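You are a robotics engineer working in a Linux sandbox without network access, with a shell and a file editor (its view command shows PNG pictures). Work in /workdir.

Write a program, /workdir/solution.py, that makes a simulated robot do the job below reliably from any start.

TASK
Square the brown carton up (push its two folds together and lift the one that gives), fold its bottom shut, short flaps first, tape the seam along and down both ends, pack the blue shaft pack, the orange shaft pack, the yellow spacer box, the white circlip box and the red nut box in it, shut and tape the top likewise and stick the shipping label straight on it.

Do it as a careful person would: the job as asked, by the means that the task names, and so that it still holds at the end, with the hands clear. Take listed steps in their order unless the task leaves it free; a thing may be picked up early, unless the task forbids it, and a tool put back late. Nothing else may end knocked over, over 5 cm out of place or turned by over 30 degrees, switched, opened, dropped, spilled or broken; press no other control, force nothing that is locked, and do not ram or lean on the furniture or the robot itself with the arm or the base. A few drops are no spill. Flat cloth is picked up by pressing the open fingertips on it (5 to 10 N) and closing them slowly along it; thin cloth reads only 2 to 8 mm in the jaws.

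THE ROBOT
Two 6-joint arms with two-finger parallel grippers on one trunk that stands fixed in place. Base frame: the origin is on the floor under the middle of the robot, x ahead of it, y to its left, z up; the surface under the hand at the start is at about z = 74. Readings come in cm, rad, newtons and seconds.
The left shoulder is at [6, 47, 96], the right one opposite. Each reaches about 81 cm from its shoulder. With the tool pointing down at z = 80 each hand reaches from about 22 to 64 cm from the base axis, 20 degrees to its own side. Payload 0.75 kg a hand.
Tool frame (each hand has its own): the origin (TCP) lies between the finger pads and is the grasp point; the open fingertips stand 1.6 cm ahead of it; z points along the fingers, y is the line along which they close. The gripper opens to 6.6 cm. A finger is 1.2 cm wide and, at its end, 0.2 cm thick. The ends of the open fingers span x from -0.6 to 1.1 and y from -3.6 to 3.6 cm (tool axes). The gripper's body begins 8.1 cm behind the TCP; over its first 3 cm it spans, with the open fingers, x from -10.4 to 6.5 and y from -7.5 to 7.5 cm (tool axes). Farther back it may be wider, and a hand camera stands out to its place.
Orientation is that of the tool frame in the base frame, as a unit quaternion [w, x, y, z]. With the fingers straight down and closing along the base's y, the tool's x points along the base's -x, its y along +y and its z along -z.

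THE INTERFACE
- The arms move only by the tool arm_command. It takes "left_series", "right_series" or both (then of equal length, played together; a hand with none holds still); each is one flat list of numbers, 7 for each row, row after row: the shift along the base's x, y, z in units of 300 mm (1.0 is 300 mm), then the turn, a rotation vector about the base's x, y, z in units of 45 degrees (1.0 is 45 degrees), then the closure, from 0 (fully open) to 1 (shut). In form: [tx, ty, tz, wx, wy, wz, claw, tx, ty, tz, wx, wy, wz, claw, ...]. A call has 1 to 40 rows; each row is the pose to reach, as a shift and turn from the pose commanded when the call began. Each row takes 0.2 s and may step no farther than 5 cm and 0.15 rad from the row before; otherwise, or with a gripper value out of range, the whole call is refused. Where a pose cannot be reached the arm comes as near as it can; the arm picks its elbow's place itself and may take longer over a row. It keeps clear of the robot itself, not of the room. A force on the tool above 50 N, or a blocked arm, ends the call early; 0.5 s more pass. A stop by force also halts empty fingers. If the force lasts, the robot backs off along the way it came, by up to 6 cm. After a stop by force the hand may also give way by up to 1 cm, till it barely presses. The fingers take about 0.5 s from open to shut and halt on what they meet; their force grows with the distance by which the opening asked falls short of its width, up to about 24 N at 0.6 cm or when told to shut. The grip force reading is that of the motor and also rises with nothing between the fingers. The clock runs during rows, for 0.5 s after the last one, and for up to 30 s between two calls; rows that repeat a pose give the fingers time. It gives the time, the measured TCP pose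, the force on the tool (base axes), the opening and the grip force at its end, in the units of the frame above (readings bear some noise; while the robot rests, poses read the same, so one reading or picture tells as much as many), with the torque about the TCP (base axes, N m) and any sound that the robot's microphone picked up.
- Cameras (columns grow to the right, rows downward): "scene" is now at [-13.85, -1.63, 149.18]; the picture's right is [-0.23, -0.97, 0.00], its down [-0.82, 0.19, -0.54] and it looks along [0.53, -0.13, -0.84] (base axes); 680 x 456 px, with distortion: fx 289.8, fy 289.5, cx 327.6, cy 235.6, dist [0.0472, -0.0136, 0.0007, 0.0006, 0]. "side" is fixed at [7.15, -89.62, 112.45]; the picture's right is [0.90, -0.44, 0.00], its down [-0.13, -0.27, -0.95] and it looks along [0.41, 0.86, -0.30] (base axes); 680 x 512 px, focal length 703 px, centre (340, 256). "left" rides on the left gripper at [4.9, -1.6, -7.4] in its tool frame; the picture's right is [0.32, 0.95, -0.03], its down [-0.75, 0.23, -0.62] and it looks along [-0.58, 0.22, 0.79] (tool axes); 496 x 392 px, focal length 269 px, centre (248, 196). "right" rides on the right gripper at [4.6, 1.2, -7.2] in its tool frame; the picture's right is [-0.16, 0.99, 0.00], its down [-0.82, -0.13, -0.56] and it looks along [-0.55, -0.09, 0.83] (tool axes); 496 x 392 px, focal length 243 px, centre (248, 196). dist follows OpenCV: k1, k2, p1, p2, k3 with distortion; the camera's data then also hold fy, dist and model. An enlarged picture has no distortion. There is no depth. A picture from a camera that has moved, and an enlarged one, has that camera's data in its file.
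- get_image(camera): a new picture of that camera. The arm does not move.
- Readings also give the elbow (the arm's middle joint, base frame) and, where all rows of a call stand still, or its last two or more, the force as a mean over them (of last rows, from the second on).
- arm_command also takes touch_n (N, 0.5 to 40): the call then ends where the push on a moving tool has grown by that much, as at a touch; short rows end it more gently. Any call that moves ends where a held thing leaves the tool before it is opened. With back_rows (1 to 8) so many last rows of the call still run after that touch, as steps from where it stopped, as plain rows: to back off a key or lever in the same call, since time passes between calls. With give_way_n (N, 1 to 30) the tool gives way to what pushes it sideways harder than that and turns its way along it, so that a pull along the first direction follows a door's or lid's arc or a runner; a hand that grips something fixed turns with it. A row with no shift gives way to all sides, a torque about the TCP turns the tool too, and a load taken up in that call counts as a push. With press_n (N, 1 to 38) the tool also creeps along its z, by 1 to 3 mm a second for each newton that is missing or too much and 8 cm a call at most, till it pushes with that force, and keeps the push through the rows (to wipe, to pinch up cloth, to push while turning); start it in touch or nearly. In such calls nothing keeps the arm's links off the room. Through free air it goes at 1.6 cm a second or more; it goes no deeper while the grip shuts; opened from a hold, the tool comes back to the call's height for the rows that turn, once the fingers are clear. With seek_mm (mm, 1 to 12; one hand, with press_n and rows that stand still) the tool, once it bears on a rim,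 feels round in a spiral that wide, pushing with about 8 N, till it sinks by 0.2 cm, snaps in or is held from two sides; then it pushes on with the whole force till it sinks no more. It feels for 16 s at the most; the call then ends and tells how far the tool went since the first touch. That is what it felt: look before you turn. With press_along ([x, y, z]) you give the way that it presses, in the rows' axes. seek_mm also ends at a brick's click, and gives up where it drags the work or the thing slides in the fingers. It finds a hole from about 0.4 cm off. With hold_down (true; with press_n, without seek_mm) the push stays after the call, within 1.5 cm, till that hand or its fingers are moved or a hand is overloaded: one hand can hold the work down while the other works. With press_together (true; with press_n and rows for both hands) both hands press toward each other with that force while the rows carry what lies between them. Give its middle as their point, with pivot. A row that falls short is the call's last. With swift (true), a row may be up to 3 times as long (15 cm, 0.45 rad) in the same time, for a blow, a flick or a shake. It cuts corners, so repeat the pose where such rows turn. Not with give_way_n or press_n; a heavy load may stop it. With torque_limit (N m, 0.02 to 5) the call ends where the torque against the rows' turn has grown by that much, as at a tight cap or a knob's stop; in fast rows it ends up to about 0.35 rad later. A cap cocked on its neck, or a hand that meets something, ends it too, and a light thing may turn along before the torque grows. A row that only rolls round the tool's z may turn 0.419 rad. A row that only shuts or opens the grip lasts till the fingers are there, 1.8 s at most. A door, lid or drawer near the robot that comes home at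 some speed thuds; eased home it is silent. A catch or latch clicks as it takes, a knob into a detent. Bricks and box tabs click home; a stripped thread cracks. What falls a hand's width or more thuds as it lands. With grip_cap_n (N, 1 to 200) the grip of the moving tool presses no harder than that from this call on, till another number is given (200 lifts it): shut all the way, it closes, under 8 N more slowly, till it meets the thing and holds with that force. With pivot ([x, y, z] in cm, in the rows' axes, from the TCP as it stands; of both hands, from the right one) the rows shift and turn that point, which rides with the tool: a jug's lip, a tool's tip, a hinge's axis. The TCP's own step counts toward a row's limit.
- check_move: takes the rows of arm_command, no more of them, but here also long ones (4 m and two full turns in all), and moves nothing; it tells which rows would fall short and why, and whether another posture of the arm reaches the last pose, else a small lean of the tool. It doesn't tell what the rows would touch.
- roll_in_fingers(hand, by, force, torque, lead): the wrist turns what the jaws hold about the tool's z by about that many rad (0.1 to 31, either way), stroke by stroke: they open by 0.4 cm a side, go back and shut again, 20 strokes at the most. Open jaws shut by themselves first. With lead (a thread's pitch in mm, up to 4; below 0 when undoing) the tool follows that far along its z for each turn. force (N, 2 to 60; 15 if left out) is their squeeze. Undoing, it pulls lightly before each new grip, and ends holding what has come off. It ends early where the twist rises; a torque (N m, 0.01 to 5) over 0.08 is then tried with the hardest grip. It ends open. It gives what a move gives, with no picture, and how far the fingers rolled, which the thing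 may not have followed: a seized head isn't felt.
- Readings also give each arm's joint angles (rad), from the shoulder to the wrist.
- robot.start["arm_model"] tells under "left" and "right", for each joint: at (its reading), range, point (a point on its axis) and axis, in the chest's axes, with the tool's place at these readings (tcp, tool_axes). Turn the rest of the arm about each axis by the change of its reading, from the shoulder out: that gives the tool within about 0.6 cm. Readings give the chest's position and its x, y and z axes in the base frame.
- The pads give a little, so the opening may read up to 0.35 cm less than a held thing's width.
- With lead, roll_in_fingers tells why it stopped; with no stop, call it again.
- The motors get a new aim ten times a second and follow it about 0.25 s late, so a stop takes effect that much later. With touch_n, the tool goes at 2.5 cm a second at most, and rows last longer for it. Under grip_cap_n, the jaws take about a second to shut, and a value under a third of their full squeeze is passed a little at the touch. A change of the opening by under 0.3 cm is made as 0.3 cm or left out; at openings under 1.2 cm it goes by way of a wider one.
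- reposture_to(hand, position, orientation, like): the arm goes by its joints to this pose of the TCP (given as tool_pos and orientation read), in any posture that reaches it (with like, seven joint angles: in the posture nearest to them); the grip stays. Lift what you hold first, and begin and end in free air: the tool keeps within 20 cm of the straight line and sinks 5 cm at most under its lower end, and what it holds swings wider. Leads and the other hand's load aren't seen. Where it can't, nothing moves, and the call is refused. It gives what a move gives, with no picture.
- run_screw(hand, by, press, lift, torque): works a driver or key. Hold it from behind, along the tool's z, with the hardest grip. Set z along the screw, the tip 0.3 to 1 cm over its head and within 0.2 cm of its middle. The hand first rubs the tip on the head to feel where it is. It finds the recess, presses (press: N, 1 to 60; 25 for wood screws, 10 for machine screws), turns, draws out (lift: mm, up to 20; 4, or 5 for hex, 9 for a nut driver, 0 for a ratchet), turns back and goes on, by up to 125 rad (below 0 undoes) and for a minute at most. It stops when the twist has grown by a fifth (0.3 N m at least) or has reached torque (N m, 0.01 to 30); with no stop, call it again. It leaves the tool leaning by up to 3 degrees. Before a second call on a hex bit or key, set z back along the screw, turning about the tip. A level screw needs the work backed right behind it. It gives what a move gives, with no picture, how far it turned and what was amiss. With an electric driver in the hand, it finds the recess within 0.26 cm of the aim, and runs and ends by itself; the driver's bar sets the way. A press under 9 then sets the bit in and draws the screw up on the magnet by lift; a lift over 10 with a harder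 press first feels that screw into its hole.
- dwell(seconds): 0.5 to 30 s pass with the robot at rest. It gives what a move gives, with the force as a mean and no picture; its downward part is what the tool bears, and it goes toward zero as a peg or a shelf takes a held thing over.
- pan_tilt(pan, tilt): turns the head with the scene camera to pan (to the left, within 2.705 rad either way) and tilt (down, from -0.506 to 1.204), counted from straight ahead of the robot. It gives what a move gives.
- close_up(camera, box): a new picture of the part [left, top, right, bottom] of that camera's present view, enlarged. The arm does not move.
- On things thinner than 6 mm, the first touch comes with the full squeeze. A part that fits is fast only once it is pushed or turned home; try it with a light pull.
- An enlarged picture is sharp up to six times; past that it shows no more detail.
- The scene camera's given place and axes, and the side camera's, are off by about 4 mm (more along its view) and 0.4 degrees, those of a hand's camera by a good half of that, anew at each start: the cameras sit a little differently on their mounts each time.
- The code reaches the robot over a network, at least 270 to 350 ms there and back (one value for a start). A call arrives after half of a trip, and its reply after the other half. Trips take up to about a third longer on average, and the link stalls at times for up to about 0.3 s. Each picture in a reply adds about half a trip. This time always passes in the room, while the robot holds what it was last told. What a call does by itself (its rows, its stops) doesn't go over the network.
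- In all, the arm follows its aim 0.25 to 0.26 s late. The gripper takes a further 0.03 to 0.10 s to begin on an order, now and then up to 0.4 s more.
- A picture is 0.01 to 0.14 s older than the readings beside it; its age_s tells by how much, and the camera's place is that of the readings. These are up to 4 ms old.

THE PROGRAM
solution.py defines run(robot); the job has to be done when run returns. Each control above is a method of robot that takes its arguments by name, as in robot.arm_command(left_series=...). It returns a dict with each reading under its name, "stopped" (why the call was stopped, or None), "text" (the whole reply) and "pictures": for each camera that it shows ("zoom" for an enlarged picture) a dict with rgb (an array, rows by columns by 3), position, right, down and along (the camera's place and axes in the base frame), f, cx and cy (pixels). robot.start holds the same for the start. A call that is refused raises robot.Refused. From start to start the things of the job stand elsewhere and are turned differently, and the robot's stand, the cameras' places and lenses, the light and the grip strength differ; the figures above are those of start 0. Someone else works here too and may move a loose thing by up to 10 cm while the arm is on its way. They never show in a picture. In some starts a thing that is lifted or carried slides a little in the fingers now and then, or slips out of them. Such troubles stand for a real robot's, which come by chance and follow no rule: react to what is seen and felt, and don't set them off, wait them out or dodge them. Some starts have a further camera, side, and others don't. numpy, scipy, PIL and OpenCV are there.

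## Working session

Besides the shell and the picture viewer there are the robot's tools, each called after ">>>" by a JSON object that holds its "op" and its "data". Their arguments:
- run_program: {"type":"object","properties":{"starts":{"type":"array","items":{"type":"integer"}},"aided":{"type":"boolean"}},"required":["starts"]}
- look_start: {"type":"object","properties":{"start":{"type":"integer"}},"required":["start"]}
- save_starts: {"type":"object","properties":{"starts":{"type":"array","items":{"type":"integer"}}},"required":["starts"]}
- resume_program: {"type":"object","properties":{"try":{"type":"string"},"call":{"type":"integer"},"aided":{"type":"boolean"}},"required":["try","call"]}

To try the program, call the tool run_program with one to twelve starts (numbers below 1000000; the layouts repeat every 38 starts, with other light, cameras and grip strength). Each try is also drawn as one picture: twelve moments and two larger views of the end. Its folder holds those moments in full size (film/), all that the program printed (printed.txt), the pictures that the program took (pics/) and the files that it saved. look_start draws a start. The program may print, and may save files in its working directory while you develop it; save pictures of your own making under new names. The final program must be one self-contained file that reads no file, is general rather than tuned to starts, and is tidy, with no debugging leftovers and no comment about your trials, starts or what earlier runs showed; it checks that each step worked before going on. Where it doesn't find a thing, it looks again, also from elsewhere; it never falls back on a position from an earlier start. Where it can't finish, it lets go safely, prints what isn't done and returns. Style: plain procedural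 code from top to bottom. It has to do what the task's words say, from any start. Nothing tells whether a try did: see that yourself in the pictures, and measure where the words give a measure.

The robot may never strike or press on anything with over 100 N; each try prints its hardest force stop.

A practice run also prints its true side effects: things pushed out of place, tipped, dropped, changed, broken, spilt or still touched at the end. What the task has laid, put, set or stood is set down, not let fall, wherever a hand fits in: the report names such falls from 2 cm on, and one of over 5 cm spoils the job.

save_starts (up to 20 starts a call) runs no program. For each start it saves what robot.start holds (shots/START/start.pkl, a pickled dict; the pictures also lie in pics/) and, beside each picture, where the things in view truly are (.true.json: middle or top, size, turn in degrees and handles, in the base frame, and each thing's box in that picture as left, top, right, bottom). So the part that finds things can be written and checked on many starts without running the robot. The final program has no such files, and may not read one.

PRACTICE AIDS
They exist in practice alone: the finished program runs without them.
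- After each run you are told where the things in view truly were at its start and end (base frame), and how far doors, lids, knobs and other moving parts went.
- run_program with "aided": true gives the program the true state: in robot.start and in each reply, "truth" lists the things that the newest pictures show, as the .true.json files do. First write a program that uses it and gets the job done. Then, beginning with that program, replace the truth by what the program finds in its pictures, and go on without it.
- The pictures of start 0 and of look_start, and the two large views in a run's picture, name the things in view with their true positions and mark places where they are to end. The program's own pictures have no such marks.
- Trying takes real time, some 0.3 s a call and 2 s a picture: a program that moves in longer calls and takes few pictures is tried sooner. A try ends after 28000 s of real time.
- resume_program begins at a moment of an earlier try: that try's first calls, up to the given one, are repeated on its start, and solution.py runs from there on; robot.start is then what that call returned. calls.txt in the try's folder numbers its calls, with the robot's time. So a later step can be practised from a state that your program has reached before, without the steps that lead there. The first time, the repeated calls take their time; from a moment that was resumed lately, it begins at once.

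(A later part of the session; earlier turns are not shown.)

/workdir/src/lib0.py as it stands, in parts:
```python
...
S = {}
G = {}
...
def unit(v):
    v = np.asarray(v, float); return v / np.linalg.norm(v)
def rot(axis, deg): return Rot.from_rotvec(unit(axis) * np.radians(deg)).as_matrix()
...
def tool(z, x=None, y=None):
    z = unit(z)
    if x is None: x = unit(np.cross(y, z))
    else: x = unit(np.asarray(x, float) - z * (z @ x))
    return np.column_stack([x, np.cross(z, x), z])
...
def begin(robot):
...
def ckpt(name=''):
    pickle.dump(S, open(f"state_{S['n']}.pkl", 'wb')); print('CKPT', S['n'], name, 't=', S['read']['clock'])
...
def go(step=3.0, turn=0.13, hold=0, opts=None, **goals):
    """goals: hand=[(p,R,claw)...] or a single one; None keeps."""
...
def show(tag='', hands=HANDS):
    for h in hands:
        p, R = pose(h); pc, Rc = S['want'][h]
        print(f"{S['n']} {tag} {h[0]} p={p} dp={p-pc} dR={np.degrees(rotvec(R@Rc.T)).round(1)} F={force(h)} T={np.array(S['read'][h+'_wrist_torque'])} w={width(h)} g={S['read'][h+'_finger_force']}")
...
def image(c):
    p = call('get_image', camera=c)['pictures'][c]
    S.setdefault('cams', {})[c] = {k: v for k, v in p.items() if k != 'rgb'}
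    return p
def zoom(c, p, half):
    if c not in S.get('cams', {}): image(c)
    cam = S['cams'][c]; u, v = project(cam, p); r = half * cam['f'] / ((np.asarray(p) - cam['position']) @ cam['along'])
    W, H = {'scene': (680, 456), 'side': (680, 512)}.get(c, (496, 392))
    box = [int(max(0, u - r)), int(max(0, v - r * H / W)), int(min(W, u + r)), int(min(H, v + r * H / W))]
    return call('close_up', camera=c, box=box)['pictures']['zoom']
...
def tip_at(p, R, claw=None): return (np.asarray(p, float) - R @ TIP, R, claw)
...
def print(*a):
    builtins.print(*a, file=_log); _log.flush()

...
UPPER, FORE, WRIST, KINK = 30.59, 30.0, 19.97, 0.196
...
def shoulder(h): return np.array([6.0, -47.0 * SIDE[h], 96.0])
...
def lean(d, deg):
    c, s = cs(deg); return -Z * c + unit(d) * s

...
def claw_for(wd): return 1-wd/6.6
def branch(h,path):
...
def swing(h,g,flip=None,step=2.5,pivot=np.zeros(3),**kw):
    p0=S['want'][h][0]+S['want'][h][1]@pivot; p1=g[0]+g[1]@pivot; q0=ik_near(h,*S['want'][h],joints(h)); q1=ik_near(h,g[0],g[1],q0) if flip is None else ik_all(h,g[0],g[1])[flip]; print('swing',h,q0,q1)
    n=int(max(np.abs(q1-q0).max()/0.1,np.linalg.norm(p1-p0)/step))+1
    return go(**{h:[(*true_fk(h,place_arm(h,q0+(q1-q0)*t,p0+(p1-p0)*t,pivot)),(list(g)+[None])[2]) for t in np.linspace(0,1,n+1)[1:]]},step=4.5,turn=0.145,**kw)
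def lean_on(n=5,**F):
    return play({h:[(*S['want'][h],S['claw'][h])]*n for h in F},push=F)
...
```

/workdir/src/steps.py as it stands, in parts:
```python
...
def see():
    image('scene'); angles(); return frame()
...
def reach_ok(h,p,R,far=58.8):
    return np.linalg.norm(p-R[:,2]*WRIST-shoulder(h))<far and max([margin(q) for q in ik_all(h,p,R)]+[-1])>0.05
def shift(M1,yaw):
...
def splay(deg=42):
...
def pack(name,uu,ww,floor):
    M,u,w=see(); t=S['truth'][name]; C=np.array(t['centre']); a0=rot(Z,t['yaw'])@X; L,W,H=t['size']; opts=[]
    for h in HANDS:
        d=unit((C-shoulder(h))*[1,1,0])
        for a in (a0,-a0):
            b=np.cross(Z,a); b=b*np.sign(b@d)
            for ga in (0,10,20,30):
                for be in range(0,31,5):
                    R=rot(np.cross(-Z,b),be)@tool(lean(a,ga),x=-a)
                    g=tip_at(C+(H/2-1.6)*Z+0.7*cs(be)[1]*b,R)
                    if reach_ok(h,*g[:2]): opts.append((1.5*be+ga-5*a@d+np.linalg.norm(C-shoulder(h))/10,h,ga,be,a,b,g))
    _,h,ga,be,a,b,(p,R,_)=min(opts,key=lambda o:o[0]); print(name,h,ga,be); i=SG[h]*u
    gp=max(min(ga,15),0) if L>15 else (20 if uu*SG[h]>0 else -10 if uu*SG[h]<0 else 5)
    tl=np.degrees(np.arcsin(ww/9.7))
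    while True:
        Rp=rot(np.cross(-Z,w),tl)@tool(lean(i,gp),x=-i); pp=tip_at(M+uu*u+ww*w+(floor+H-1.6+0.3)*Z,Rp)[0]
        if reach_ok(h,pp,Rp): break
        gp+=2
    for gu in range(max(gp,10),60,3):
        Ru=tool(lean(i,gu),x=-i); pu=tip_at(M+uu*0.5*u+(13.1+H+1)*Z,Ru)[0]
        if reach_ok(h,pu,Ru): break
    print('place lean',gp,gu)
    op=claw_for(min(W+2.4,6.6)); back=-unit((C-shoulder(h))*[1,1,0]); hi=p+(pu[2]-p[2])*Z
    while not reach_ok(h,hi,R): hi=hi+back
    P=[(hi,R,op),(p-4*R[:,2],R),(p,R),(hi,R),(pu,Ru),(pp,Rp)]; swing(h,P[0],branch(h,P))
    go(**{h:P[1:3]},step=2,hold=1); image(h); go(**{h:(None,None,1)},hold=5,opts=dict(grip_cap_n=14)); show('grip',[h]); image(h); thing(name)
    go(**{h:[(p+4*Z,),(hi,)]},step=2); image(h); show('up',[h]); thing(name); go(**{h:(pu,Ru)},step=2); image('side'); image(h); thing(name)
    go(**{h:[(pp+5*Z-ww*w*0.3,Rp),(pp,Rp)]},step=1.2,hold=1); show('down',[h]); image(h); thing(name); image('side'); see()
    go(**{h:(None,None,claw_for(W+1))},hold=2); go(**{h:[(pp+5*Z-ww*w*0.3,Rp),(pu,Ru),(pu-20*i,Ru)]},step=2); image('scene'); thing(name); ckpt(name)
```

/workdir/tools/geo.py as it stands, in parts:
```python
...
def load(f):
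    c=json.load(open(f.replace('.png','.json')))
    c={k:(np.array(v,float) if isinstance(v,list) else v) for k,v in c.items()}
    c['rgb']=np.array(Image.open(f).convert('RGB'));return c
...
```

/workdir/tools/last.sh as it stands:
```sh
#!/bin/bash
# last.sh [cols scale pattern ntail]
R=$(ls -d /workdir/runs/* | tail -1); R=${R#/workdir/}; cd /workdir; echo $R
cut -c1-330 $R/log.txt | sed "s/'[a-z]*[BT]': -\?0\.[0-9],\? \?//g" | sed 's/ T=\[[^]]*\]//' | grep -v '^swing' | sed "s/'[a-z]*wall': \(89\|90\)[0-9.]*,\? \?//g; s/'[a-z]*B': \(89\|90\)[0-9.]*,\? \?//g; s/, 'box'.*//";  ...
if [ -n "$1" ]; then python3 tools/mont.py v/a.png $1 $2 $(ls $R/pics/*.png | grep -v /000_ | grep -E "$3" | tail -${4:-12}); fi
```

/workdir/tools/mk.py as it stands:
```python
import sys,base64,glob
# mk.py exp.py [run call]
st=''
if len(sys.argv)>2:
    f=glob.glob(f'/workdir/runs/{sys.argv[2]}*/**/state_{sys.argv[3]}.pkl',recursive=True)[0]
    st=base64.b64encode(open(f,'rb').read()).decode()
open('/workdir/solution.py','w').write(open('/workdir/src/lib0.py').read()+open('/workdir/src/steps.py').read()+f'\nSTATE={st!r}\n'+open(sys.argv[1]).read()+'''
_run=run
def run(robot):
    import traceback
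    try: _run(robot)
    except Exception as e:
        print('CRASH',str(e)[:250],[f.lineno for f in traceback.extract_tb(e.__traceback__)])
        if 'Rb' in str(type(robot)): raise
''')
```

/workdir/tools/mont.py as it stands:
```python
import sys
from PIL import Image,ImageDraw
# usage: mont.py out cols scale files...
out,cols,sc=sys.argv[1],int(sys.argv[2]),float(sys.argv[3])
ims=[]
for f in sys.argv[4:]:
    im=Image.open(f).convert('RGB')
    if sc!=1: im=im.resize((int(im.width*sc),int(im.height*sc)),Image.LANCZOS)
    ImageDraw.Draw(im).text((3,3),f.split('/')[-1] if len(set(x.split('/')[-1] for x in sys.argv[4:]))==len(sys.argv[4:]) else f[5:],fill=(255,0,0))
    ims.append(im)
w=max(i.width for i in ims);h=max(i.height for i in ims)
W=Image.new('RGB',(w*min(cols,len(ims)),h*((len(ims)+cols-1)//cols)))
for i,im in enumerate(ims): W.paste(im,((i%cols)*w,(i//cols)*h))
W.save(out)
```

```bash
cd /workdir
python3 - <<'E'
s=open('src/steps.py').read()
s=s.replace("""hi=p+(pu[2]-p[2])*Z
    while not reach_ok(h,hi,R): hi=hi+back
""","""lo=p.copy(); p=p-0.4*Z
    while np.linalg.norm((lo-R[:,2]*WRIST-shoulder(h))[:2])>52: lo=lo+0.5*unit(back-X)
    hi=lo+(pu[2]-p[2])*Z; load={h:(6 if L>15 else 0)*Z}
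    while not reach_ok(h,hi,R): hi=hi+back
""")
s=s.replace("opts=dict(grip_cap_n=14)","opts=dict(grip_cap_n=20 if L>15 else 12)").replace("go(**{h:[(p+4*Z,),(hi,)]},step=2)","go(**{h:(lo,)},step=1.5); go(**{h:[(lo+4*Z,),(hi,)]},step=2,opts=dict(push=load))").replace("go(**{h:(None,None,claw_for(W+1))},hold=2)","go(**{h:(None,None,claw_for(W+1))},hold=2,opts=dict(push={h:0*Z}))")
s=s.replace("(pp,Rp)]},step=1.2,hold=1)","(pp,Rp)]},step=1.2,hold=1,opts=dict(push={h:load[h]*0.5}))")
open('src/steps.py','w').write(s)
E
cat > exp/e48.py <<'E'
def run(robot):
    begin(robot); G["dryframe"]=(np.array([36,-2,79.1]),-Y,X)
    pack('blue shaft pack',0,-2.1,-4.5); pack('orange shaft pack',0,2.1,-4.5)
    pack('yellow spacer box',8,0,-1.7); pack('white circlip box',0,0,-1.7); pack('red nut box',-8,0,-1.7)
    M,u,w=see(); zoom('scene',M,22)
E
python3 tools/mk.py exp/e48.py 055 223 && python3 tools/dry.py 20 2>&1| tail -1
```

```text
dry ok
```

>>> {"op": "resume_program", "data": {"try": "055_start20", "call": 223, "aided": true}}

```text
start 20: the program ran to its end; ended at 604 s after 97 calls; force stops 0; side effects: yellow spacer box was let fall 3 cm into its place; white circlip box was let fall 3 cm into its place; picture: runs/058_start20/film.png
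truly, at the start (base frame, cm): brown carton middle [44.3, -0.7, 74.1], turned -92.0 degrees; blue shaft pack middle [64.3, -24.6, 75.1], turned -84.0 degrees; brown carton inside top [39.8, -0.5, 82.2], turned -92.0 degrees; orange shaft pack middle [63.7, 7.4, 75.1], turned -90.0 degrees; yellow spacer box middle [42.9, 37.6, 75.4], turned 138.0 degrees; white circlip box middle [30.3, 18.5, 75.4], turned 103.0 degrees; red nut box middle [43.8, 28.4, 75.4], turned 12.0 degrees; shipping label middle [54.1, 31.2, 81.2], turned -89.0 degrees; brown carton left bottom flap middle [35.8, 5.2, 74.7], turned to 0.0 degrees (shut 90.0, open 0.0); label feeder middle [56.7, 31.2, 77.4], turned -89.0 degrees; brown carton left wall middle [44.5, 4.8, 74.7], turned to 2.0 degrees (shut 90.0, open 0.0); brown carton front bottom flap middle [35.2, -0.3, 74.1], turned to 0.0 degrees (shut 90.0, open 0.0); brown carton back bottom flap middle [34.6, -16.3, 75.0], turned to 0.0 degrees (shut 90.0, open 0.0); brown carton left top flap middle [53.2, 4.5, 74.7], turned to 0.0 degrees (shut 90.0, open 0.0); brown carton back wall middle [43.7, -16.6, 75.0], turned to 178.0 degrees (shut 90.0, open 0.0); brown carton front top flap middle [53.4, -1.0, 74.1], turned to 0.0 degrees (shut 90.0, open 0.0)
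truly, at the end (base frame, cm): brown carton middle [46.2, 0.0, 79.1], turned -80.0 degrees; blue shaft pack middle [61.2, -25.2, 75.3], turned -87.0 degrees; brown carton inside top [38.1, -1.5, 74.7], turned -80.0 degrees; orange shaft pack middle [60.3, 8.8, 75.4], turned -89.0 degrees; yellow spacer box middle [40.0, -9.3, 76.4], turned 100.0 degrees; white circlip box middle [38.7, -2.0, 76.0], turned 100.0 degrees; red nut box middle [44.1, 28.1, 75.4], turned 12.0 degrees; shipping label middle [54.1, 31.2, 81.2], turned -89.0 degrees; brown carton right top flap middle [40.7, -16.0, 87.7], turned to -15.5 degrees (shut 90.0, open 0.0); brown carton left top flap middle [35.5, 13.3, 87.7], turned to -18.2 degrees (shut 90.0, open 0.0); brown carton right wall middle [40.5, -14.9, 79.1], turned to 90.2 degrees (shut 90.0, open 0.0); brown carton left wall middle [35.7, 12.0, 79.1], turned to 90.2 degrees (shut 90.0, open 0.0); brown carton back top flap middle [29.1, -3.0, 88.2], turned to -12.9 degrees (shut 90.0, open 0.0); brown carton front top flap middle [46.8, 0.1, 88.2], turned to -8.7 degrees (shut 90.0, open 0.0); brown carton right bottom flap middle [39.8, -10.9, 74.4], turned to 89.8 degrees (shut 90.0, open 0.0); brown carton back wall middle [30.0, -2.8, 79.1], turned to 89.8 degrees (shut 90.0, open 0.0)
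truly, parts that move: brown carton left bottom flap turns from 90 (shut) to 0 (open) degrees: 0 at the start, 0 to 89.8 on the way, 89.8 at the end; brown carton left wall turns from 90 (shut) to 0 (open) degrees: 2 at the start, 2 to 90.2 on the way, 90.2 at the end; brown carton front bottom flap turns from 90 (shut) to 0 (open) degrees: 0 at the start, 0 to 90.1 on the way, 90.1 at the end; brown carton back bottom flap turns from 90 (shut) to 0 (open) degrees: 0 at the start, 0 to 90.1 on the way, 90.1 at the end; brown carton left top flap turns from 90 (shut) to 0 (open) degrees: 0 at the start, -37.7 to 0 on the way, -18.2 at the end; brown carton back wall turns from 90 (shut) to 0 (open) degrees: 178 at the start, 89.8 to 178 on the way, 89.8 at the end; brown carton front top flap turns from 90 (shut) to 0 (open) degrees: 0 at the start, -14.7 to 0 on the way, -8.7 at the end; brown carton right top flap turns from 90 (shut) to 0 (open) degrees: -15.5 at the start, -15.5 to -15.5 on the way, -15.5 at the end
```

```bash
cd /workdir && tools/last.sh 4 0.6 'side|zoom' 12
```

```text
runs/058_start20
224  carton [44.6, -2.9, 79.1] -93.0 90  {'backT': -13.0, 'frontT': -8.9, 'leftT': -15.2, 'rightT': -15.5, }
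blue shaft pack right 0 15
place lean 0 10
228 grip r p=[ 64.45 -24.24  76.81] dp=[0.41 0.14 0.77] dR=[ 1.   0.1 -0.1] F=[-21.   -7.5   3.9] w=3.3 g=17.7
229 blue shaft pack {'centre': [64.9, -24.5, 75.1], 'yaw': -84.0, 'tilt': 0, 'foot_top_z': [73.7, 76.5], 'n': 229}
  ! 230 ['stopped in row 4 (right hand): the held thing left the tool; the commanded pose is now the measured one']
232 up r p=[ 59.27 -25.16  99.77] dp=[0.64 0.22 1.76] dR=[ 0.8 -1.7 -0. ] F=[-1.9 -1.5 -6.2] w=0.0 g=23.6
232 blue shaft pack {'centre': [61.2, -25.2, 75.3], 'yaw': -87.0, 'tilt': 85, 'foot_top_z': [73.7, 77.0], 'n': 232}
235 blue shaft pack {'centre': [61.2, -25.2, 75.3], 'yaw': -87.0, 'tilt': 85, 'foot_top_z': [73.7, 77.0], 'n': 235}
236 down r p=[35.15 -1.87 78.88] dp=[0.4  0.17 1.22] dR=[ 0.6 -1.2 -0. ] F=[3.1 2.6 2.5] w=0.0 g=23.2
237 blue shaft pack {'centre': [61.2, -25.2, 75.3], 'yaw': -87.0, 'tilt': 85, 'foot_top_z': [73.7, 77.0], 'n': 237}
239  carton [44.6, -2.9, 79.1] -93.0 90  {'backT': -13.0, 'frontT': -8.9, }
242 blue shaft pack {'centre': [61.2, -25.2, 75.3], 'yaw': -87.0, 'tilt': 85, 'foot_top_z': [73.7, 77.0], 'n': 242}
CKPT 242 blue shaft pack t= 461.7
243  carton [44.6, -2.9, 79.1] -93.0 90  {'backT': -13.0, 'frontT': -8.9, 'leftT': -15.2, 'rightT': -15.5, }
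orange shaft pack left 20 30
place lean 15 15
247 grip l p=[63.93  7.78 76.51] dp=[0.68 0.07 0.63] dR=[ 1.2 -1.  -2.4] F=[-5.4  2.3  8. ] w=3.83 g=17.6
248 orange shaft pack {'centre': [64.8, 7.1, 75.1], 'yaw': -92.0, 'tilt': 2, 'foot_top_z': [73.7, 76.6], 'n': 248}
  ! 250 ['stopped in row 1 (left hand): the held thing left the tool; the commanded pose is now the measured one']
251 up l p=[57.49  9.48 78.5 ] dp=[0. 0. 0.] dR=[ 1.2 -1.5 -3. ] F=[ 3.1 -2.8  0.3] w=0.0 g=23.8
251 orange shaft pack {'centre': [60.2, 8.8, 75.4], 'yaw': -89.0, 'tilt': 82, 'foot_top_z': [73.7, 77.0], 'n': 251}
254 orange shaft pack {'centre': [60.3, 8.8, 75.4], 'yaw': -89.0, 'tilt': 82, 'foot_top_z': [73.7, 77.0], 'n': 254}
255 down l p=[40.59 -3.59 83.87] dp=[ 2.35 -1.29  6.19] dR=[-4.6 -5.6 -0.4] F=[-2.9  8.9 23.7] w=0.0 g=24.0
256 orange shaft pack {'centre': [60.3, 8.8, 75.4], 'yaw': -89.0, 'tilt': 82, 'foot_top_z': [73.7, 77.0], 'n': 256}
258  carton [41.2, -2.0, 79.1] -80.0 84  {'frontT': -14.7, 'rightT': -15.5, }
261 orange shaft pack {'centre': [60.3, 8.8, 75.4], 'yaw': -89.0, 'tilt': 82, 'foot_top_z': [73.7, 77.0], 'n': 261}
CKPT 261 orange shaft pack t= 497.2
262  carton [46.3, -1.1, 79.1] -80.0 90  {'backT': -12.9, 'frontT': -8.7, 'leftT': -15.1, 'rightT': -15.5, }
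yellow spacer box left 0 0
place lean 24 24
266 grip l p=[43.37 37.26 78.13] dp=[ 0.28 -0.17  1.38] dR=[ 1.  -1.4  0.3] F=[-2.7  0.2  2.3] w=4.8 g=11.5
267 yellow spacer box {'centre': [43.0, 37.8, 75.4], 'yaw': 138.0, 'tilt': 0, 'foot_top_z': [73.7, 77.2], 'n': 267}
270 up l p=[ 43.74  37.3  100.2 ] dp=[ 0.66 -0.13  1.54] dR=[ 1.3 -1.6  0.8] F=[-0.8 -0.2 -7.1] w=4.8 g=11.6
270 yellow spacer box {'centre': [43.3, 37.8, 97.5], 'yaw': 138.0, 'tilt': 0, 'foot_top_z': [95.8, 99.3], 'n': 270}
273 yellow spacer box {'centre': [39.4, -6.6, 96.4], 'yaw': 100.0, 'tilt': 24, 'foot_top_z': [93.3, 99.4], 'n': 273}
274 down l p=[ 39.89 -10.04  82.08] dp=[ 0.3  -0.18  0.92] dR=[ 0.2 -1.2  0.3] F=[ 3.  -3.8  2. ] w=4.8 g=11.7
275 yellow spacer box {'centre': [40.0, -10.4, 79.2], 'yaw': 99.0, 'tilt': 24, 'foot_top_z': [76.1, 82.3], 'n': 275}
277  carton [46.3, -1.1, 79.1] -80.0 90  {'backT': -12.9, 'frontT': -8.7, 'rightT': -15.5, }
280 yellow spacer box {'centre': [40.0, -10.3, 76.4], 'yaw': 100.0, 'tilt': 0, 'foot_top_z': [74.6, 78.1], 'n': 280}
CKPT 280 yellow spacer box t= 533.5
281  carton [46.3, -1.1, 79.1] -80.0 90  {'backT': -12.9, 'frontT': -8.7, 'leftT': -15.1, 'rightT': -15.5, }
white circlip box left 0 0
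place lean 5 16
285 grip l p=[30.55 19.33 78.71] dp=[ 0.57 -0.54  1.96] dR=[-0.6 -2.3 -0.1] F=[-1.5  2.4  8. ] w=4.76 g=11.1
286 white circlip box {'centre': [30.4, 20.2, 75.4], 'yaw': 107.0, 'tilt': 0, 'foot_top_z': [73.7, 77.2], 'n': 286}
289 up l p=[ 30.62  19.52 100.32] dp=[ 0.64 -0.34  1.61] dR=[-0.  -2.1  0.6] F=[ 0.1  0.2 -6.6] w=4.76 g=10.7
289 white circlip box {'centre': [30.4, 20.5, 97.1], 'yaw': 108.0, 'tilt': 1, 'foot_top_z': [95.3, 98.9], 'n': 289}
292 white circlip box {'centre': [38.8, -2.4, 96.2], 'yaw': 99.0, 'tilt': 15, 'foot_top_z': [93.5, 98.8], 'n': 292}
293 down l p=[38.62 -2.69 82.3 ] dp=[ 0.32 -0.19  1.09] dR=[-0.  -1.6  0. ] F=[ 2.5 -3.1  2.9] w=4.76 g=10.9
294 white circlip box {'centre': [38.6, -1.9, 79.0], 'yaw': 99.0, 'tilt': 4, 'foot_top_z': [77.0, 81.0], 'n': 294}
296  carton [46.2, 0.0, 79.1] -80.0 90  {'backT': -12.9, 'frontT': -8.7, }
299 white circlip box {'centre': [38.7, -2.0, 76.0], 'yaw': 100.0, 'tilt': 0, 'foot_top_z': [74.2, 77.8], 'n': 299}
CKPT 299 white circlip box t= 566.5
300  carton [46.2, 0.0, 79.1] -80.0 90  {'backT': -12.9, 'frontT': -8.7, 'leftT': -18.8, 'rightT': -15.5, }
red nut box left 0 0
place lean -10 10
304 grip l p=[44.44 28.29 78.23] dp=[ 0.4  -0.16  1.48] dR=[ 1.8 -0.2  0.3] F=[ 4.3 -1.9  4.8] w=4.78 g=11.3
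305 red nut box {'centre': [43.8, 28.2, 75.4], 'yaw': 11.0, 'tilt': 0, 'foot_top_z': [73.7, 77.2], 'n': 305}
  ! 307 ['stopped in row 5 (left hand): the held thing left the tool; the commanded pose is now the measured one']
308 up l p=[44.77 28.18 87.41] dp=[0. 0. 0.] dR=[ 1.9 -0.5  0.6] F=[-1.5  1.1 -0.5] w=2.42 g=0.0
308 red nut box {'centre': [44.1, 28.1, 75.4], 'yaw': 12.0, 'tilt': 0, 'foot_top_z': [73.7, 77.2], 'n': 308}
311 red nut box {'centre': [44.1, 28.1, 75.4], 'yaw': 12.0, 'tilt': 0, 'foot_top_z': [73.7, 77.2], 'n': 311}
312 down l p=[37.01  5.9  81.61] dp=[0.23 0.03 0.48] dR=[-0.9  0.6 -0.1] F=[ 2.5 -2.4  3.1] w=0.07 g=0.0
313 red nut box {'centre': [44.1, 28.1, 75.4], 'yaw': 12.0, 'tilt': 0, 'foot_top_z': [73.7, 77.2], 'n': 313}
315  carton [46.2, 0.0, 79.1] -80.0 90  {'frontT': -8.7, 'leftT': -18.2, 'rightT': -15.5}
318 red nut box {'centre': [44.1, 28.1, 75.4], 'yaw': 12.0, 'tilt': 0, 'foot_top_z': [73.7, 77.2], 'n': 318}
CKPT 318 red nut box t= 601.9
319  carton [46.2, 0.0, 79.1] -80.0 90  {'backT': -12.9, 'frontT': -8.7, 'leftT': -18.2, 'rightT': -15.5, }
```

```bash
cd /workdir
cat > exp/e49.py <<'E'
def lab(tag):
    for k,t in S['truth'].items():
        if 'label' in k and 'feeder' not in k and t['n']==S['n']: print(S['n'],tag,{a:b for a,b in t.items() if a not in('box','n')})
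def run(robot):
    begin(robot); M,u=S['M'],S['u']; w=np.cross(Z,u); G["dryframe"]=(M,u,w); h='left'
    t=S['truth']['shipping label']; C=np.array(t['centre']); a=rot(Z,t['yaw'])@Y; E=C-5.7*a; print(t, S['truth']['label feeder'])
    zoom('side',E,7)
    R=tool(lean(a,65),y=Z); p=tip_at(E+1.6*a,R)[0]
    P=[(p-4*a+14*Z,R,0.6),(p-4*a,R),(p,R),(p+12*Z,R)]; swing(h,P[0],branch(h,P))
    go(left=P[1:3],step=1.5,hold=1); show('',[h]); zoom('side',E,7); image(h); lab('at')
    go(left=(None,None,1),hold=4); show('',[h]); zoom('side',E,7); lab('pinch'); ckpt()
    for d in (-a+Z,-2*a+3*Z,-4*a+6*Z,-6*a+12*Z):
        go(left=(p+d,),step=0.7); show('',[h]); zoom('side',C+d/2,10); lab('lift')
    image(h); ckpt()
E
python3 tools/mk.py exp/e49.py 048 161 && python3 tools/dry.py 20 v 2>&1| tail -12
```

```text
163 left [44.3  32.54 95.08] [ 0.62 -0.04  2.42 -1.81  0.63  0.77]
164 left [48.97 32.88 81.78] [ 0.53  0.52  2.31 -2.3   0.88  1.33]
167 left [48.97 32.88 81.78] [ 0.53  0.52  2.31 -2.3   0.88  1.33]
169 left [47.66 32.79 83.96] [ 0.56  0.44  2.37 -2.26  0.87  1.31]
171 left [46.56 32.74 85.83] [ 0.58  0.35  2.41 -2.21  0.84  1.27]
173 left [44.43 32.64 88.6 ] [ 0.63  0.21  2.47 -2.11  0.8   1.17]
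175 left [42.2  32.39 94.22] [ 0.68 -0.05  2.5  -1.85  0.7   0.87]
dry ok
```

>>> {"op": "resume_program", "data": {"try": "048_start20", "call": 161, "aided": true}}

```text
start 20: the program ran to its end; ended at 328 s after 16 calls; force stops 0; side effects: ct label is still touched; picture: runs/059_start20/film.png
truly, at the start (base frame, cm): brown carton middle [44.3, -0.7, 74.1], turned -92.0 degrees; blue shaft pack middle [64.3, -24.6, 75.1], turned -84.0 degrees; brown carton inside top [39.8, -0.5, 82.2], turned -92.0 degrees; orange shaft pack middle [63.7, 7.4, 75.1], turned -90.0 degrees; yellow spacer box middle [42.9, 37.6, 75.4], turned 138.0 degrees; white circlip box middle [30.3, 18.5, 75.4], turned 103.0 degrees; red nut box middle [43.8, 28.4, 75.4], turned 12.0 degrees; shipping label middle [54.1, 31.2, 81.2], turned -89.0 degrees; brown carton left bottom flap middle [35.8, 5.2, 74.7], turned to 0.0 degrees (shut 90.0, open 0.0); label feeder middle [56.7, 31.2, 77.4], turned -89.0 degrees; brown carton left wall middle [44.5, 4.8, 74.7], turned to 2.0 degrees (shut 90.0, open 0.0); brown carton front bottom flap middle [35.2, -0.3, 74.1], turned to 0.0 degrees (shut 90.0, open 0.0); brown carton back bottom flap middle [34.6, -16.3, 75.0], turned to 0.0 degrees (shut 90.0, open 0.0); brown carton left top flap middle [53.2, 4.5, 74.7], turned to 0.0 degrees (shut 90.0, open 0.0); brown carton back wall middle [43.7, -16.6, 75.0], turned to 178.0 degrees (shut 90.0, open 0.0); brown carton front top flap middle [53.4, -1.0, 74.1], turned to 0.0 degrees (shut 90.0, open 0.0)
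truly, at the end (base frame, cm): brown carton middle [30.6, -22.9, 87.0], turned -49.0 degrees; blue shaft pack middle [64.3, -24.6, 75.1], turned -84.0 degrees; brown carton inside top [36.8, -17.5, 91.5], turned -49.0 degrees; orange shaft pack middle [63.7, 7.4, 75.1], turned -90.0 degrees; yellow spacer box middle [42.9, 37.6, 75.4], turned 138.0 degrees; white circlip box middle [29.9, 20.1, 75.4], turned 108.0 degrees; red nut box middle [43.8, 28.4, 75.4], turned 12.0 degrees; shipping label middle [46.7, 31.2, 90.6], turned -89.0 degrees; label feeder middle [56.7, 31.2, 77.4], turned -89.0 degrees; red tape gun middle [50.1, -45.4, 76.6], turned 4.0 degrees; brown carton front bottom flap middle [33.7, -20.2, 92.1], turned to 90.2 degrees (shut 90.0, open 0.0); brown carton back bottom flap middle [39.9, -14.8, 92.1], turned to 90.3 degrees (shut 90.0, open 0.0); brown carton back wall middle [43.0, -12.2, 87.0], turned to 89.8 degrees (shut 90.0, open 0.0); brown carton front top flap middle [30.7, -22.8, 77.9], turned to 1.6 degrees (shut 90.0, open 0.0); brown carton left wall middle [27.9, -7.1, 87.0], turned to 90.2 degrees (shut 90.0, open 0.0); brown carton left bottom flap middle [30.5, -10.2, 91.7], turned to 90.0 degrees (shut 90.0, open 0.0)
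truly, parts that move: brown carton left bottom flap turns from 90 (shut) to 0 (open) degrees: 0 at the start, 0 to 90 on the way, 90 at the end; brown carton left wall turns from 90 (shut) to 0 (open) degrees: 2 at the start, 2 to 90.2 on the way, 90.2 at the end; brown carton front bottom flap turns from 90 (shut) to 0 (open) degrees: 0 at the start, 0 to 90.2 on the way, 90.2 at the end; brown carton back bottom flap turns from 90 (shut) to 0 (open) degrees: 0 at the start, 0 to 90.3 on the way, 90.3 at the end; brown carton left top flap turns from 90 (shut) to 0 (open) degrees: 0 at the start, 0 to 0 on the way, 0 at the end; brown carton back wall turns from 90 (shut) to 0 (open) degrees: 178 at the start, 89.8 to 178 on the way, 89.8 at the end; brown carton front top flap turns from 90 (shut) to 0 (open) degrees: 0 at the start, 0 to 1.6 on the way, 1.6 at the end
```

```bash
cd /workdir && tools/last.sh 3 0.75 'zoom|left' 9
```

```text
runs/059_start20
{'name': 'shipping label', 'centre': [54.1, 31.2, 81.2], 'size': [7.6, 11.4, 0.0], 'yaw': -89.0, 'tilt': 0, 'foot_top_z': [81.1, 81.3], 'n': 161} {'name': 'label feeder', 'centre': [56.7, 31.2, 77.4], 'size': [12.0, 11.8, 7.5], 'yaw': -89.0, 'tilt': 0, 'foot_top_z': [73.7, 81.2], 'n': 161}
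164  l p=[48.61 30.8  81.84] dp=[ 0.06 -0.05 -0.04] dR=[ 0.   0.2 -0.3] F=[-5.7  3.7  4.5] w=2.6 g=0.0
166 at {'name': 'shipping label', 'centre': [54.1, 31.2, 81.2], 'size': [7.6, 11.4, 0.0], 'yaw': -89.0, 'tilt': 0, 'foot_top_z': [81.1, 81.3]}
167  l p=[48.8  30.84 82.3 ] dp=[ 0.25 -0.01  0.42] dR=[-0.1 -0.6  0.1] F=[-17.1   5.8  15.5] w=0.13 g=29.8
168 pinch {'name': 'shipping label', 'centre': [54.1, 31.2, 81.7], 'size': [7.6, 11.4, 0.0], 'yaw': -89.0, 'tilt': 0, 'foot_top_z': [81.2, 82.3]}
CKPT 168  t= 315.5
169  l p=[47.66 30.79 83.04] dp=[ 0.1  -0.05  0.16] dR=[-0.1  0.  -0. ] F=[ 8.9 -2.2 -8.5] w=0.01 g=29.9
170 lift {'name': 'shipping label', 'centre': [52.9, 31.1, 82.2], 'size': [7.6, 11.4, 0.0], 'yaw': -89.0, 'tilt': 5, 'foot_top_z': [81.2, 83.2]}
171  l p=[46.58 30.82 84.95] dp=[0.02 0.   0.08] dR=[ 0.1 -0.1  0.2] F=[ 6.  -3.  -8.6] w=0.01 g=30.3
172 lift {'name': 'shipping label', 'centre': [51.7, 31.2, 83.2], 'size': [7.6, 11.4, 0.0], 'yaw': -89.0, 'tilt': 21, 'foot_top_z': [81.2, 85.1]}
173  l p=[44.52 30.85 87.9 ] dp=[-0.03  0.07  0.03] dR=[-0.2  0.2  0.1] F=[ 5.9 -3.2 -7.5] w=0.01 g=29.9
174 lift {'name': 'shipping label', 'centre': [48.9, 31.2, 84.8], 'size': [7.6, 11.4, 0.0], 'yaw': -89.0, 'tilt': 39, 'foot_top_z': [81.4, 88.1]}
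175  l p=[42.36 30.9  93.78] dp=[-0.2   0.15 -0.09] dR=[0.2 0.2 0.2] F=[ 2.9 -3.6 -5.6] w=0.01 g=30.2
176 lift {'name': 'shipping label', 'centre': [46.7, 31.3, 90.6], 'size': [7.6, 11.4, 0.0], 'yaw': -89.0, 'tilt': 39, 'foot_top_z': [87.3, 93.9]}
CKPT 177  t= 326.3
```

View /workdir/v/a.png

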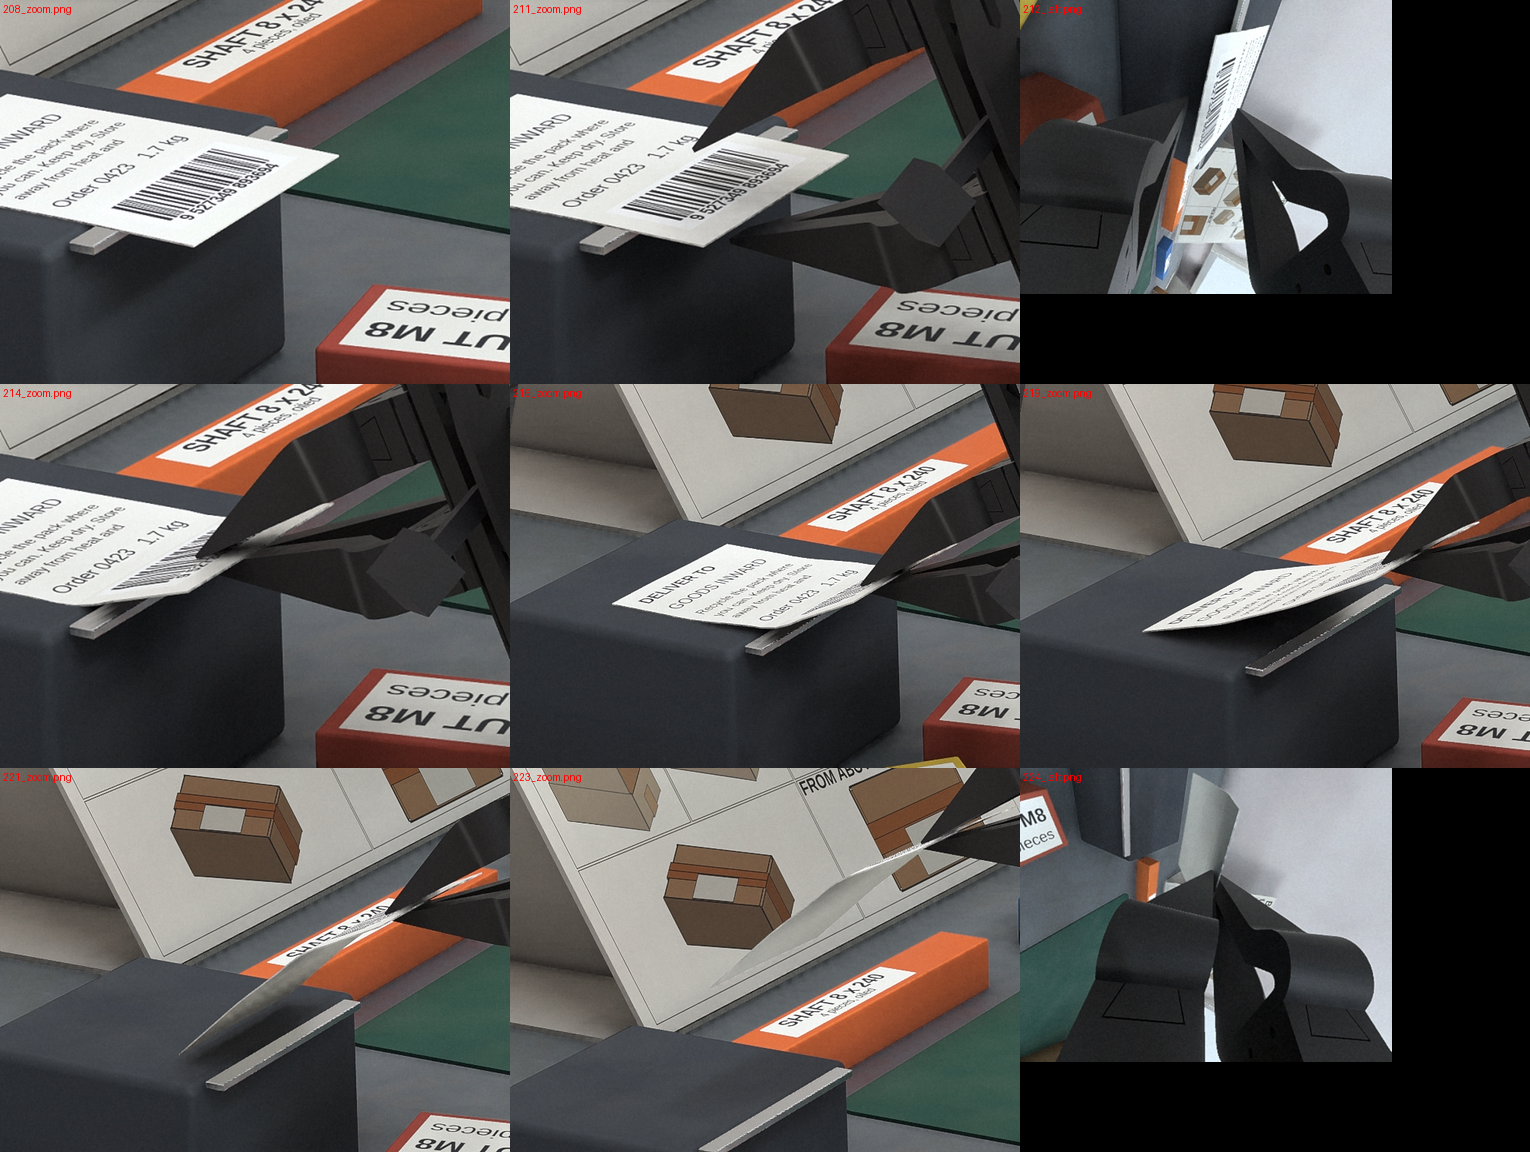

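```bash
cd /workdir && cat > exp/e50.py <<'E'
def lab(tag):
    M,u=S['M'],S['u']; w=np.cross(Z,u)
    for k,t in S['truth'].items():
        if 'label' in k and 'feeder' not in k and t['n']==S['n']: print(S['n'],tag,np.array([u,w,Z])@(t['centre']-M),t['yaw'],t['tilt'],t['foot_top_z']-M[2],'carton',S['truth']['brown carton']['centre'],S['truth']['brown carton']['yaw'])
def run(robot):
    begin(robot); M,u=S['M'],S['u']; w=np.cross(Z,u); G["dryframe"]=(M,u,w); h='left'; T=M+5.35*Z
    zoom('side',[78,-12,80],12)
    def L(uu,z,dip,claw=1): return tip_at(T+uu*u+3*w+z*Z,tool(lean(u,90-dip),y=Z),claw)
    def Rr(uu,z,claw=0.4,ww=3): return tip_at(T+uu*u+ww*w+z*Z,tool(lean(-u,30),x=u),claw)
    def pic(t): zoom('side',T+3*w,11); lab(t)
    swing(h,L(-3,12,40)); pic('above')
    go(left=L(-3,7,45),step=1); pic('touch')
    go(left=L(-3.6,4,45),step=0.7); pic('4')
    go(left=L(-3.6,2,45),step=0.7); pic('2'); ckpt()
    P=[Rr(9,12),Rr(4.3,0)]; swing('right',P[0],branch('right',P)); go(right=[Rr(4.6,2),Rr(4.3,0.2)],step=1.5); lean_on(right=-8*Z); show(); pic('press')
    go(left=L(-3.6,2,45,0.75),hold=3); pic('open')
    go(left=L(-6.5,3.5,45,0.75),step=0.5); pic('back')
    go(left=L(-12,8,45,0.75),step=1); pic('away'); lean_on(right=0*Z); go(right=Rr(8,10)); pic('free'); zoom('scene',T,16); ckpt()
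E
python3 tools/mk.py exp/e50.py 059 177 && python3 tools/dry.py 20 v 2>&1| tail -12
```

```text
181 left [ 36.49 -11.99 100.53] [ 1.12  0.62  1.02 -0.15  0.74 -1.17]
183 left [ 36.   -11.61 100.39] [ 1.13  0.57  1.13 -0.21  0.63 -1.1 ]
185 left [ 36.07 -11.71  95.68] [ 1.13  0.63  1.17 -0.24  0.58 -1.06]
187 right [ 45.29 -22.63 106.34] [ 0.35  0.46  0.99  0.52  1.84 -1.84]
188 right [ 42.2 -19.1  94. ] [ 0.44  0.46  1.42  0.52  1.43 -1.95]
189 right [ 42.11 -19.28  93.17] [ 0.44  0.47  1.42  0.52  1.43 -1.95]
191 left [ 36.07 -11.71  95.68] [ 1.13  0.63  1.17 -0.24  0.58 -1.06]
193 left [33.97 -9.49 99.67] [ 1.15  0.47  1.32 -0.27  0.56 -1.01]
195 left [ 30.19  -5.06 103.6 ] [ 1.19  0.26  1.5  -0.3   0.61 -0.97]
197 right [ 42.2 -19.1  94. ] [ 0.44  0.46  1.42  0.52  1.43 -1.95]
198 right [ 44.89 -22.2  104.3 ] [ 0.36  0.45  1.09  0.51  1.76 -1.85]
dry ok
```

>>> {"op": "resume_program", "data": {"try": "059_start20", "call": 177, "aided": true}}

```text
start 20: the program ran to its end; ended at 365 s after 23 calls; force stops 0; side effects: none; picture: runs/060_start20/film.png
truly, at the start (base frame, cm): brown carton middle [44.3, -0.7, 74.1], turned -92.0 degrees; blue shaft pack middle [64.3, -24.6, 75.1], turned -84.0 degrees; brown carton inside top [39.8, -0.5, 82.2], turned -92.0 degrees; orange shaft pack middle [63.7, 7.4, 75.1], turned -90.0 degrees; yellow spacer box middle [42.9, 37.6, 75.4], turned 138.0 degrees; white circlip box middle [30.3, 18.5, 75.4], turned 103.0 degrees; red nut box middle [43.8, 28.4, 75.4], turned 12.0 degrees; shipping label middle [54.1, 31.2, 81.2], turned -89.0 degrees; brown carton left bottom flap middle [35.8, 5.2, 74.7], turned to 0.0 degrees (shut 90.0, open 0.0); label feeder middle [56.7, 31.2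, 77.4], turned -89.0 degrees; brown carton left wall middle [44.5, 4.8, 74.7], turned to 2.0 degrees (shut 90.0, open 0.0); brown carton front bottom flap middle [35.2, -0.3, 74.1], turned to 0.0 degrees (shut 90.0, open 0.0); brown carton back bottom flap middle [34.6, -16.3, 75.0], turned to 0.0 degrees (shut 90.0, open 0.0); brown carton left top flap middle [53.2, 4.5, 74.7], turned to 0.0 degrees (shut 90.0, open 0.0); brown carton back wall middle [43.7, -16.6, 75.0], turned to 178.0 degrees (shut 90.0, open 0.0); brown carton front top flap middle [53.4, -1.0, 74.1], turned to 0.0 degrees (shut 90.0, open 0.0)
truly, at the end (base frame, cm): brown carton middle [30.7, -23.0, 87.0], turned -49.0 degrees; blue shaft pack middle [64.3, -24.6, 75.1], turned -84.0 degrees; brown carton inside top [36.9, -17.7, 91.5], turned -49.0 degrees; orange shaft pack middle [63.7, 7.4, 75.1], turned -90.0 degrees; yellow spacer box middle [42.9, 37.6, 75.4], turned 138.0 degrees; white circlip box middle [29.9, 20.1, 75.4], turned 108.0 degrees; red nut box middle [43.8, 28.4, 75.4], turned 12.0 degrees; shipping label middle [38.9, -15.1, 92.3], turned -140.0 degrees; brown carton left bottom flap middle [30.6, -10.4, 91.7], turned to 90.0 degrees (shut 90.0, open 0.0); brown carton right bottom flap middle [43.1, -25.0, 91.7], turned to 90.0 degrees (shut 90.0, open 0.0); brown carton left wall middle [27.9, -7.3, 87.0], turned to 90.2 degrees (shut 90.0, open 0.0); brown carton back bottom flap middle [39.9, -14.9, 92.1], turned to 90.3 degrees (shut 90.0, open 0.0); brown carton front bottom flap middle [33.8, -20.4, 92.1], turned to 90.2 degrees (shut 90.0, open 0.0); brown carton right wall middle [45.8, -28.0, 87.0], turned to 90.2 degrees (shut 90.0, open 0.0); brown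 carton back wall middle [43.0, -12.3, 87.0], turned to 89.8 degrees (shut 90.0, open 0.0); brown carton left top flap middle [27.9, -7.3, 78.3], turned to 0.0 degrees (shut 90.0, open 0.0)
truly, parts that move: brown carton left bottom flap turns from 90 (shut) to 0 (open) degrees: 0 at the start, 0 to 90 on the way, 90 at the end; brown carton left wall turns from 90 (shut) to 0 (open) degrees: 2 at the start, 2 to 90.2 on the way, 90.2 at the end; brown carton front bottom flap turns from 90 (shut) to 0 (open) degrees: 0 at the start, 0 to 90.2 on the way, 90.2 at the end; brown carton back bottom flap turns from 90 (shut) to 0 (open) degrees: 0 at the start, 0 to 90.3 on the way, 90.3 at the end; brown carton left top flap turns from 90 (shut) to 0 (open) degrees: 0 at the start, 0 to 0 on the way, 0 at the end; brown carton back wall turns from 90 (shut) to 0 (open) degrees: 178 at the start, 89.8 to 178 on the way, 89.8 at the end; brown carton front top flap turns from 90 (shut) to 0 (open) degrees: 0 at the start, 0 to 1.6 on the way, 1.1 at the end; brown carton back top flap turns from 90 (shut) to 0 (open) degrees: 0.4 at the start, 0.4 to 0.5 on the way, 0.5 at the end
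```

```bash
cd /workdir && tools/last.sh 4 0.62 'zoom|left' 12
```

```text
runs/060_start20
180 above [-0.87  3.02 13.8 ] -139.0 52 [ 9.4 18.1] carton [30.6, -22.9, 87.0] -49.0
182 touch [-0.31  3.2   9.1 ] -140.0 43 [ 5.2 12.9] carton [30.6, -22.9, 87.0] -49.0
184 4 [0.03 3.3  7.5 ] -140.0 22 [5.2 9.8] carton [30.6, -22.9, 87.0] -49.0
186 2 [0.11 3.23 6.7 ] -140.0 2 [5.2 8.1] carton [30.7, -23.1, 87.0] -49.0
CKPT 186  t= 340.8
189  l p=[ 35.77 -12.05  94.92] dp=[ 0.01  0.21 -0.56] dR=[0.5 0.3 0.3] F=[ 0.1 -0.9  5. ] w=0.01 g=29.3
189  r p=[ 42.33 -19.4   94.26] dp=[ 0.08 -0.04  0.2 ] dR=[ 0.3 -0.5 -0. ] F=[-2.  -3.8 14.8] w=4.0 g=0.9
190 press [0.11 3.23 6.6 ] -140.0 0 [5.2 8. ] carton [30.7, -23.1, 87.0] -49.0
192 open [-0.25  3.28  6.3 ] -140.0 0 [5.2 7.3] carton [30.7, -23.0, 87.0] -49.0
194 back [-0.53  3.26  5.3 ] -140.0 0 [5.2 5.3] carton [30.7, -23.0, 87.0] -49.0
196 away [-0.53  3.26  5.3 ] -140.0 0 [5.2 5.3] carton [30.7, -23.0, 87.0] -49.0
199 free [-0.53  3.26  5.3 ] -140.0 0 [5.2 5.3] carton [30.7, -23.0, 87.0] -49.0
CKPT 200  t= 363.7
```

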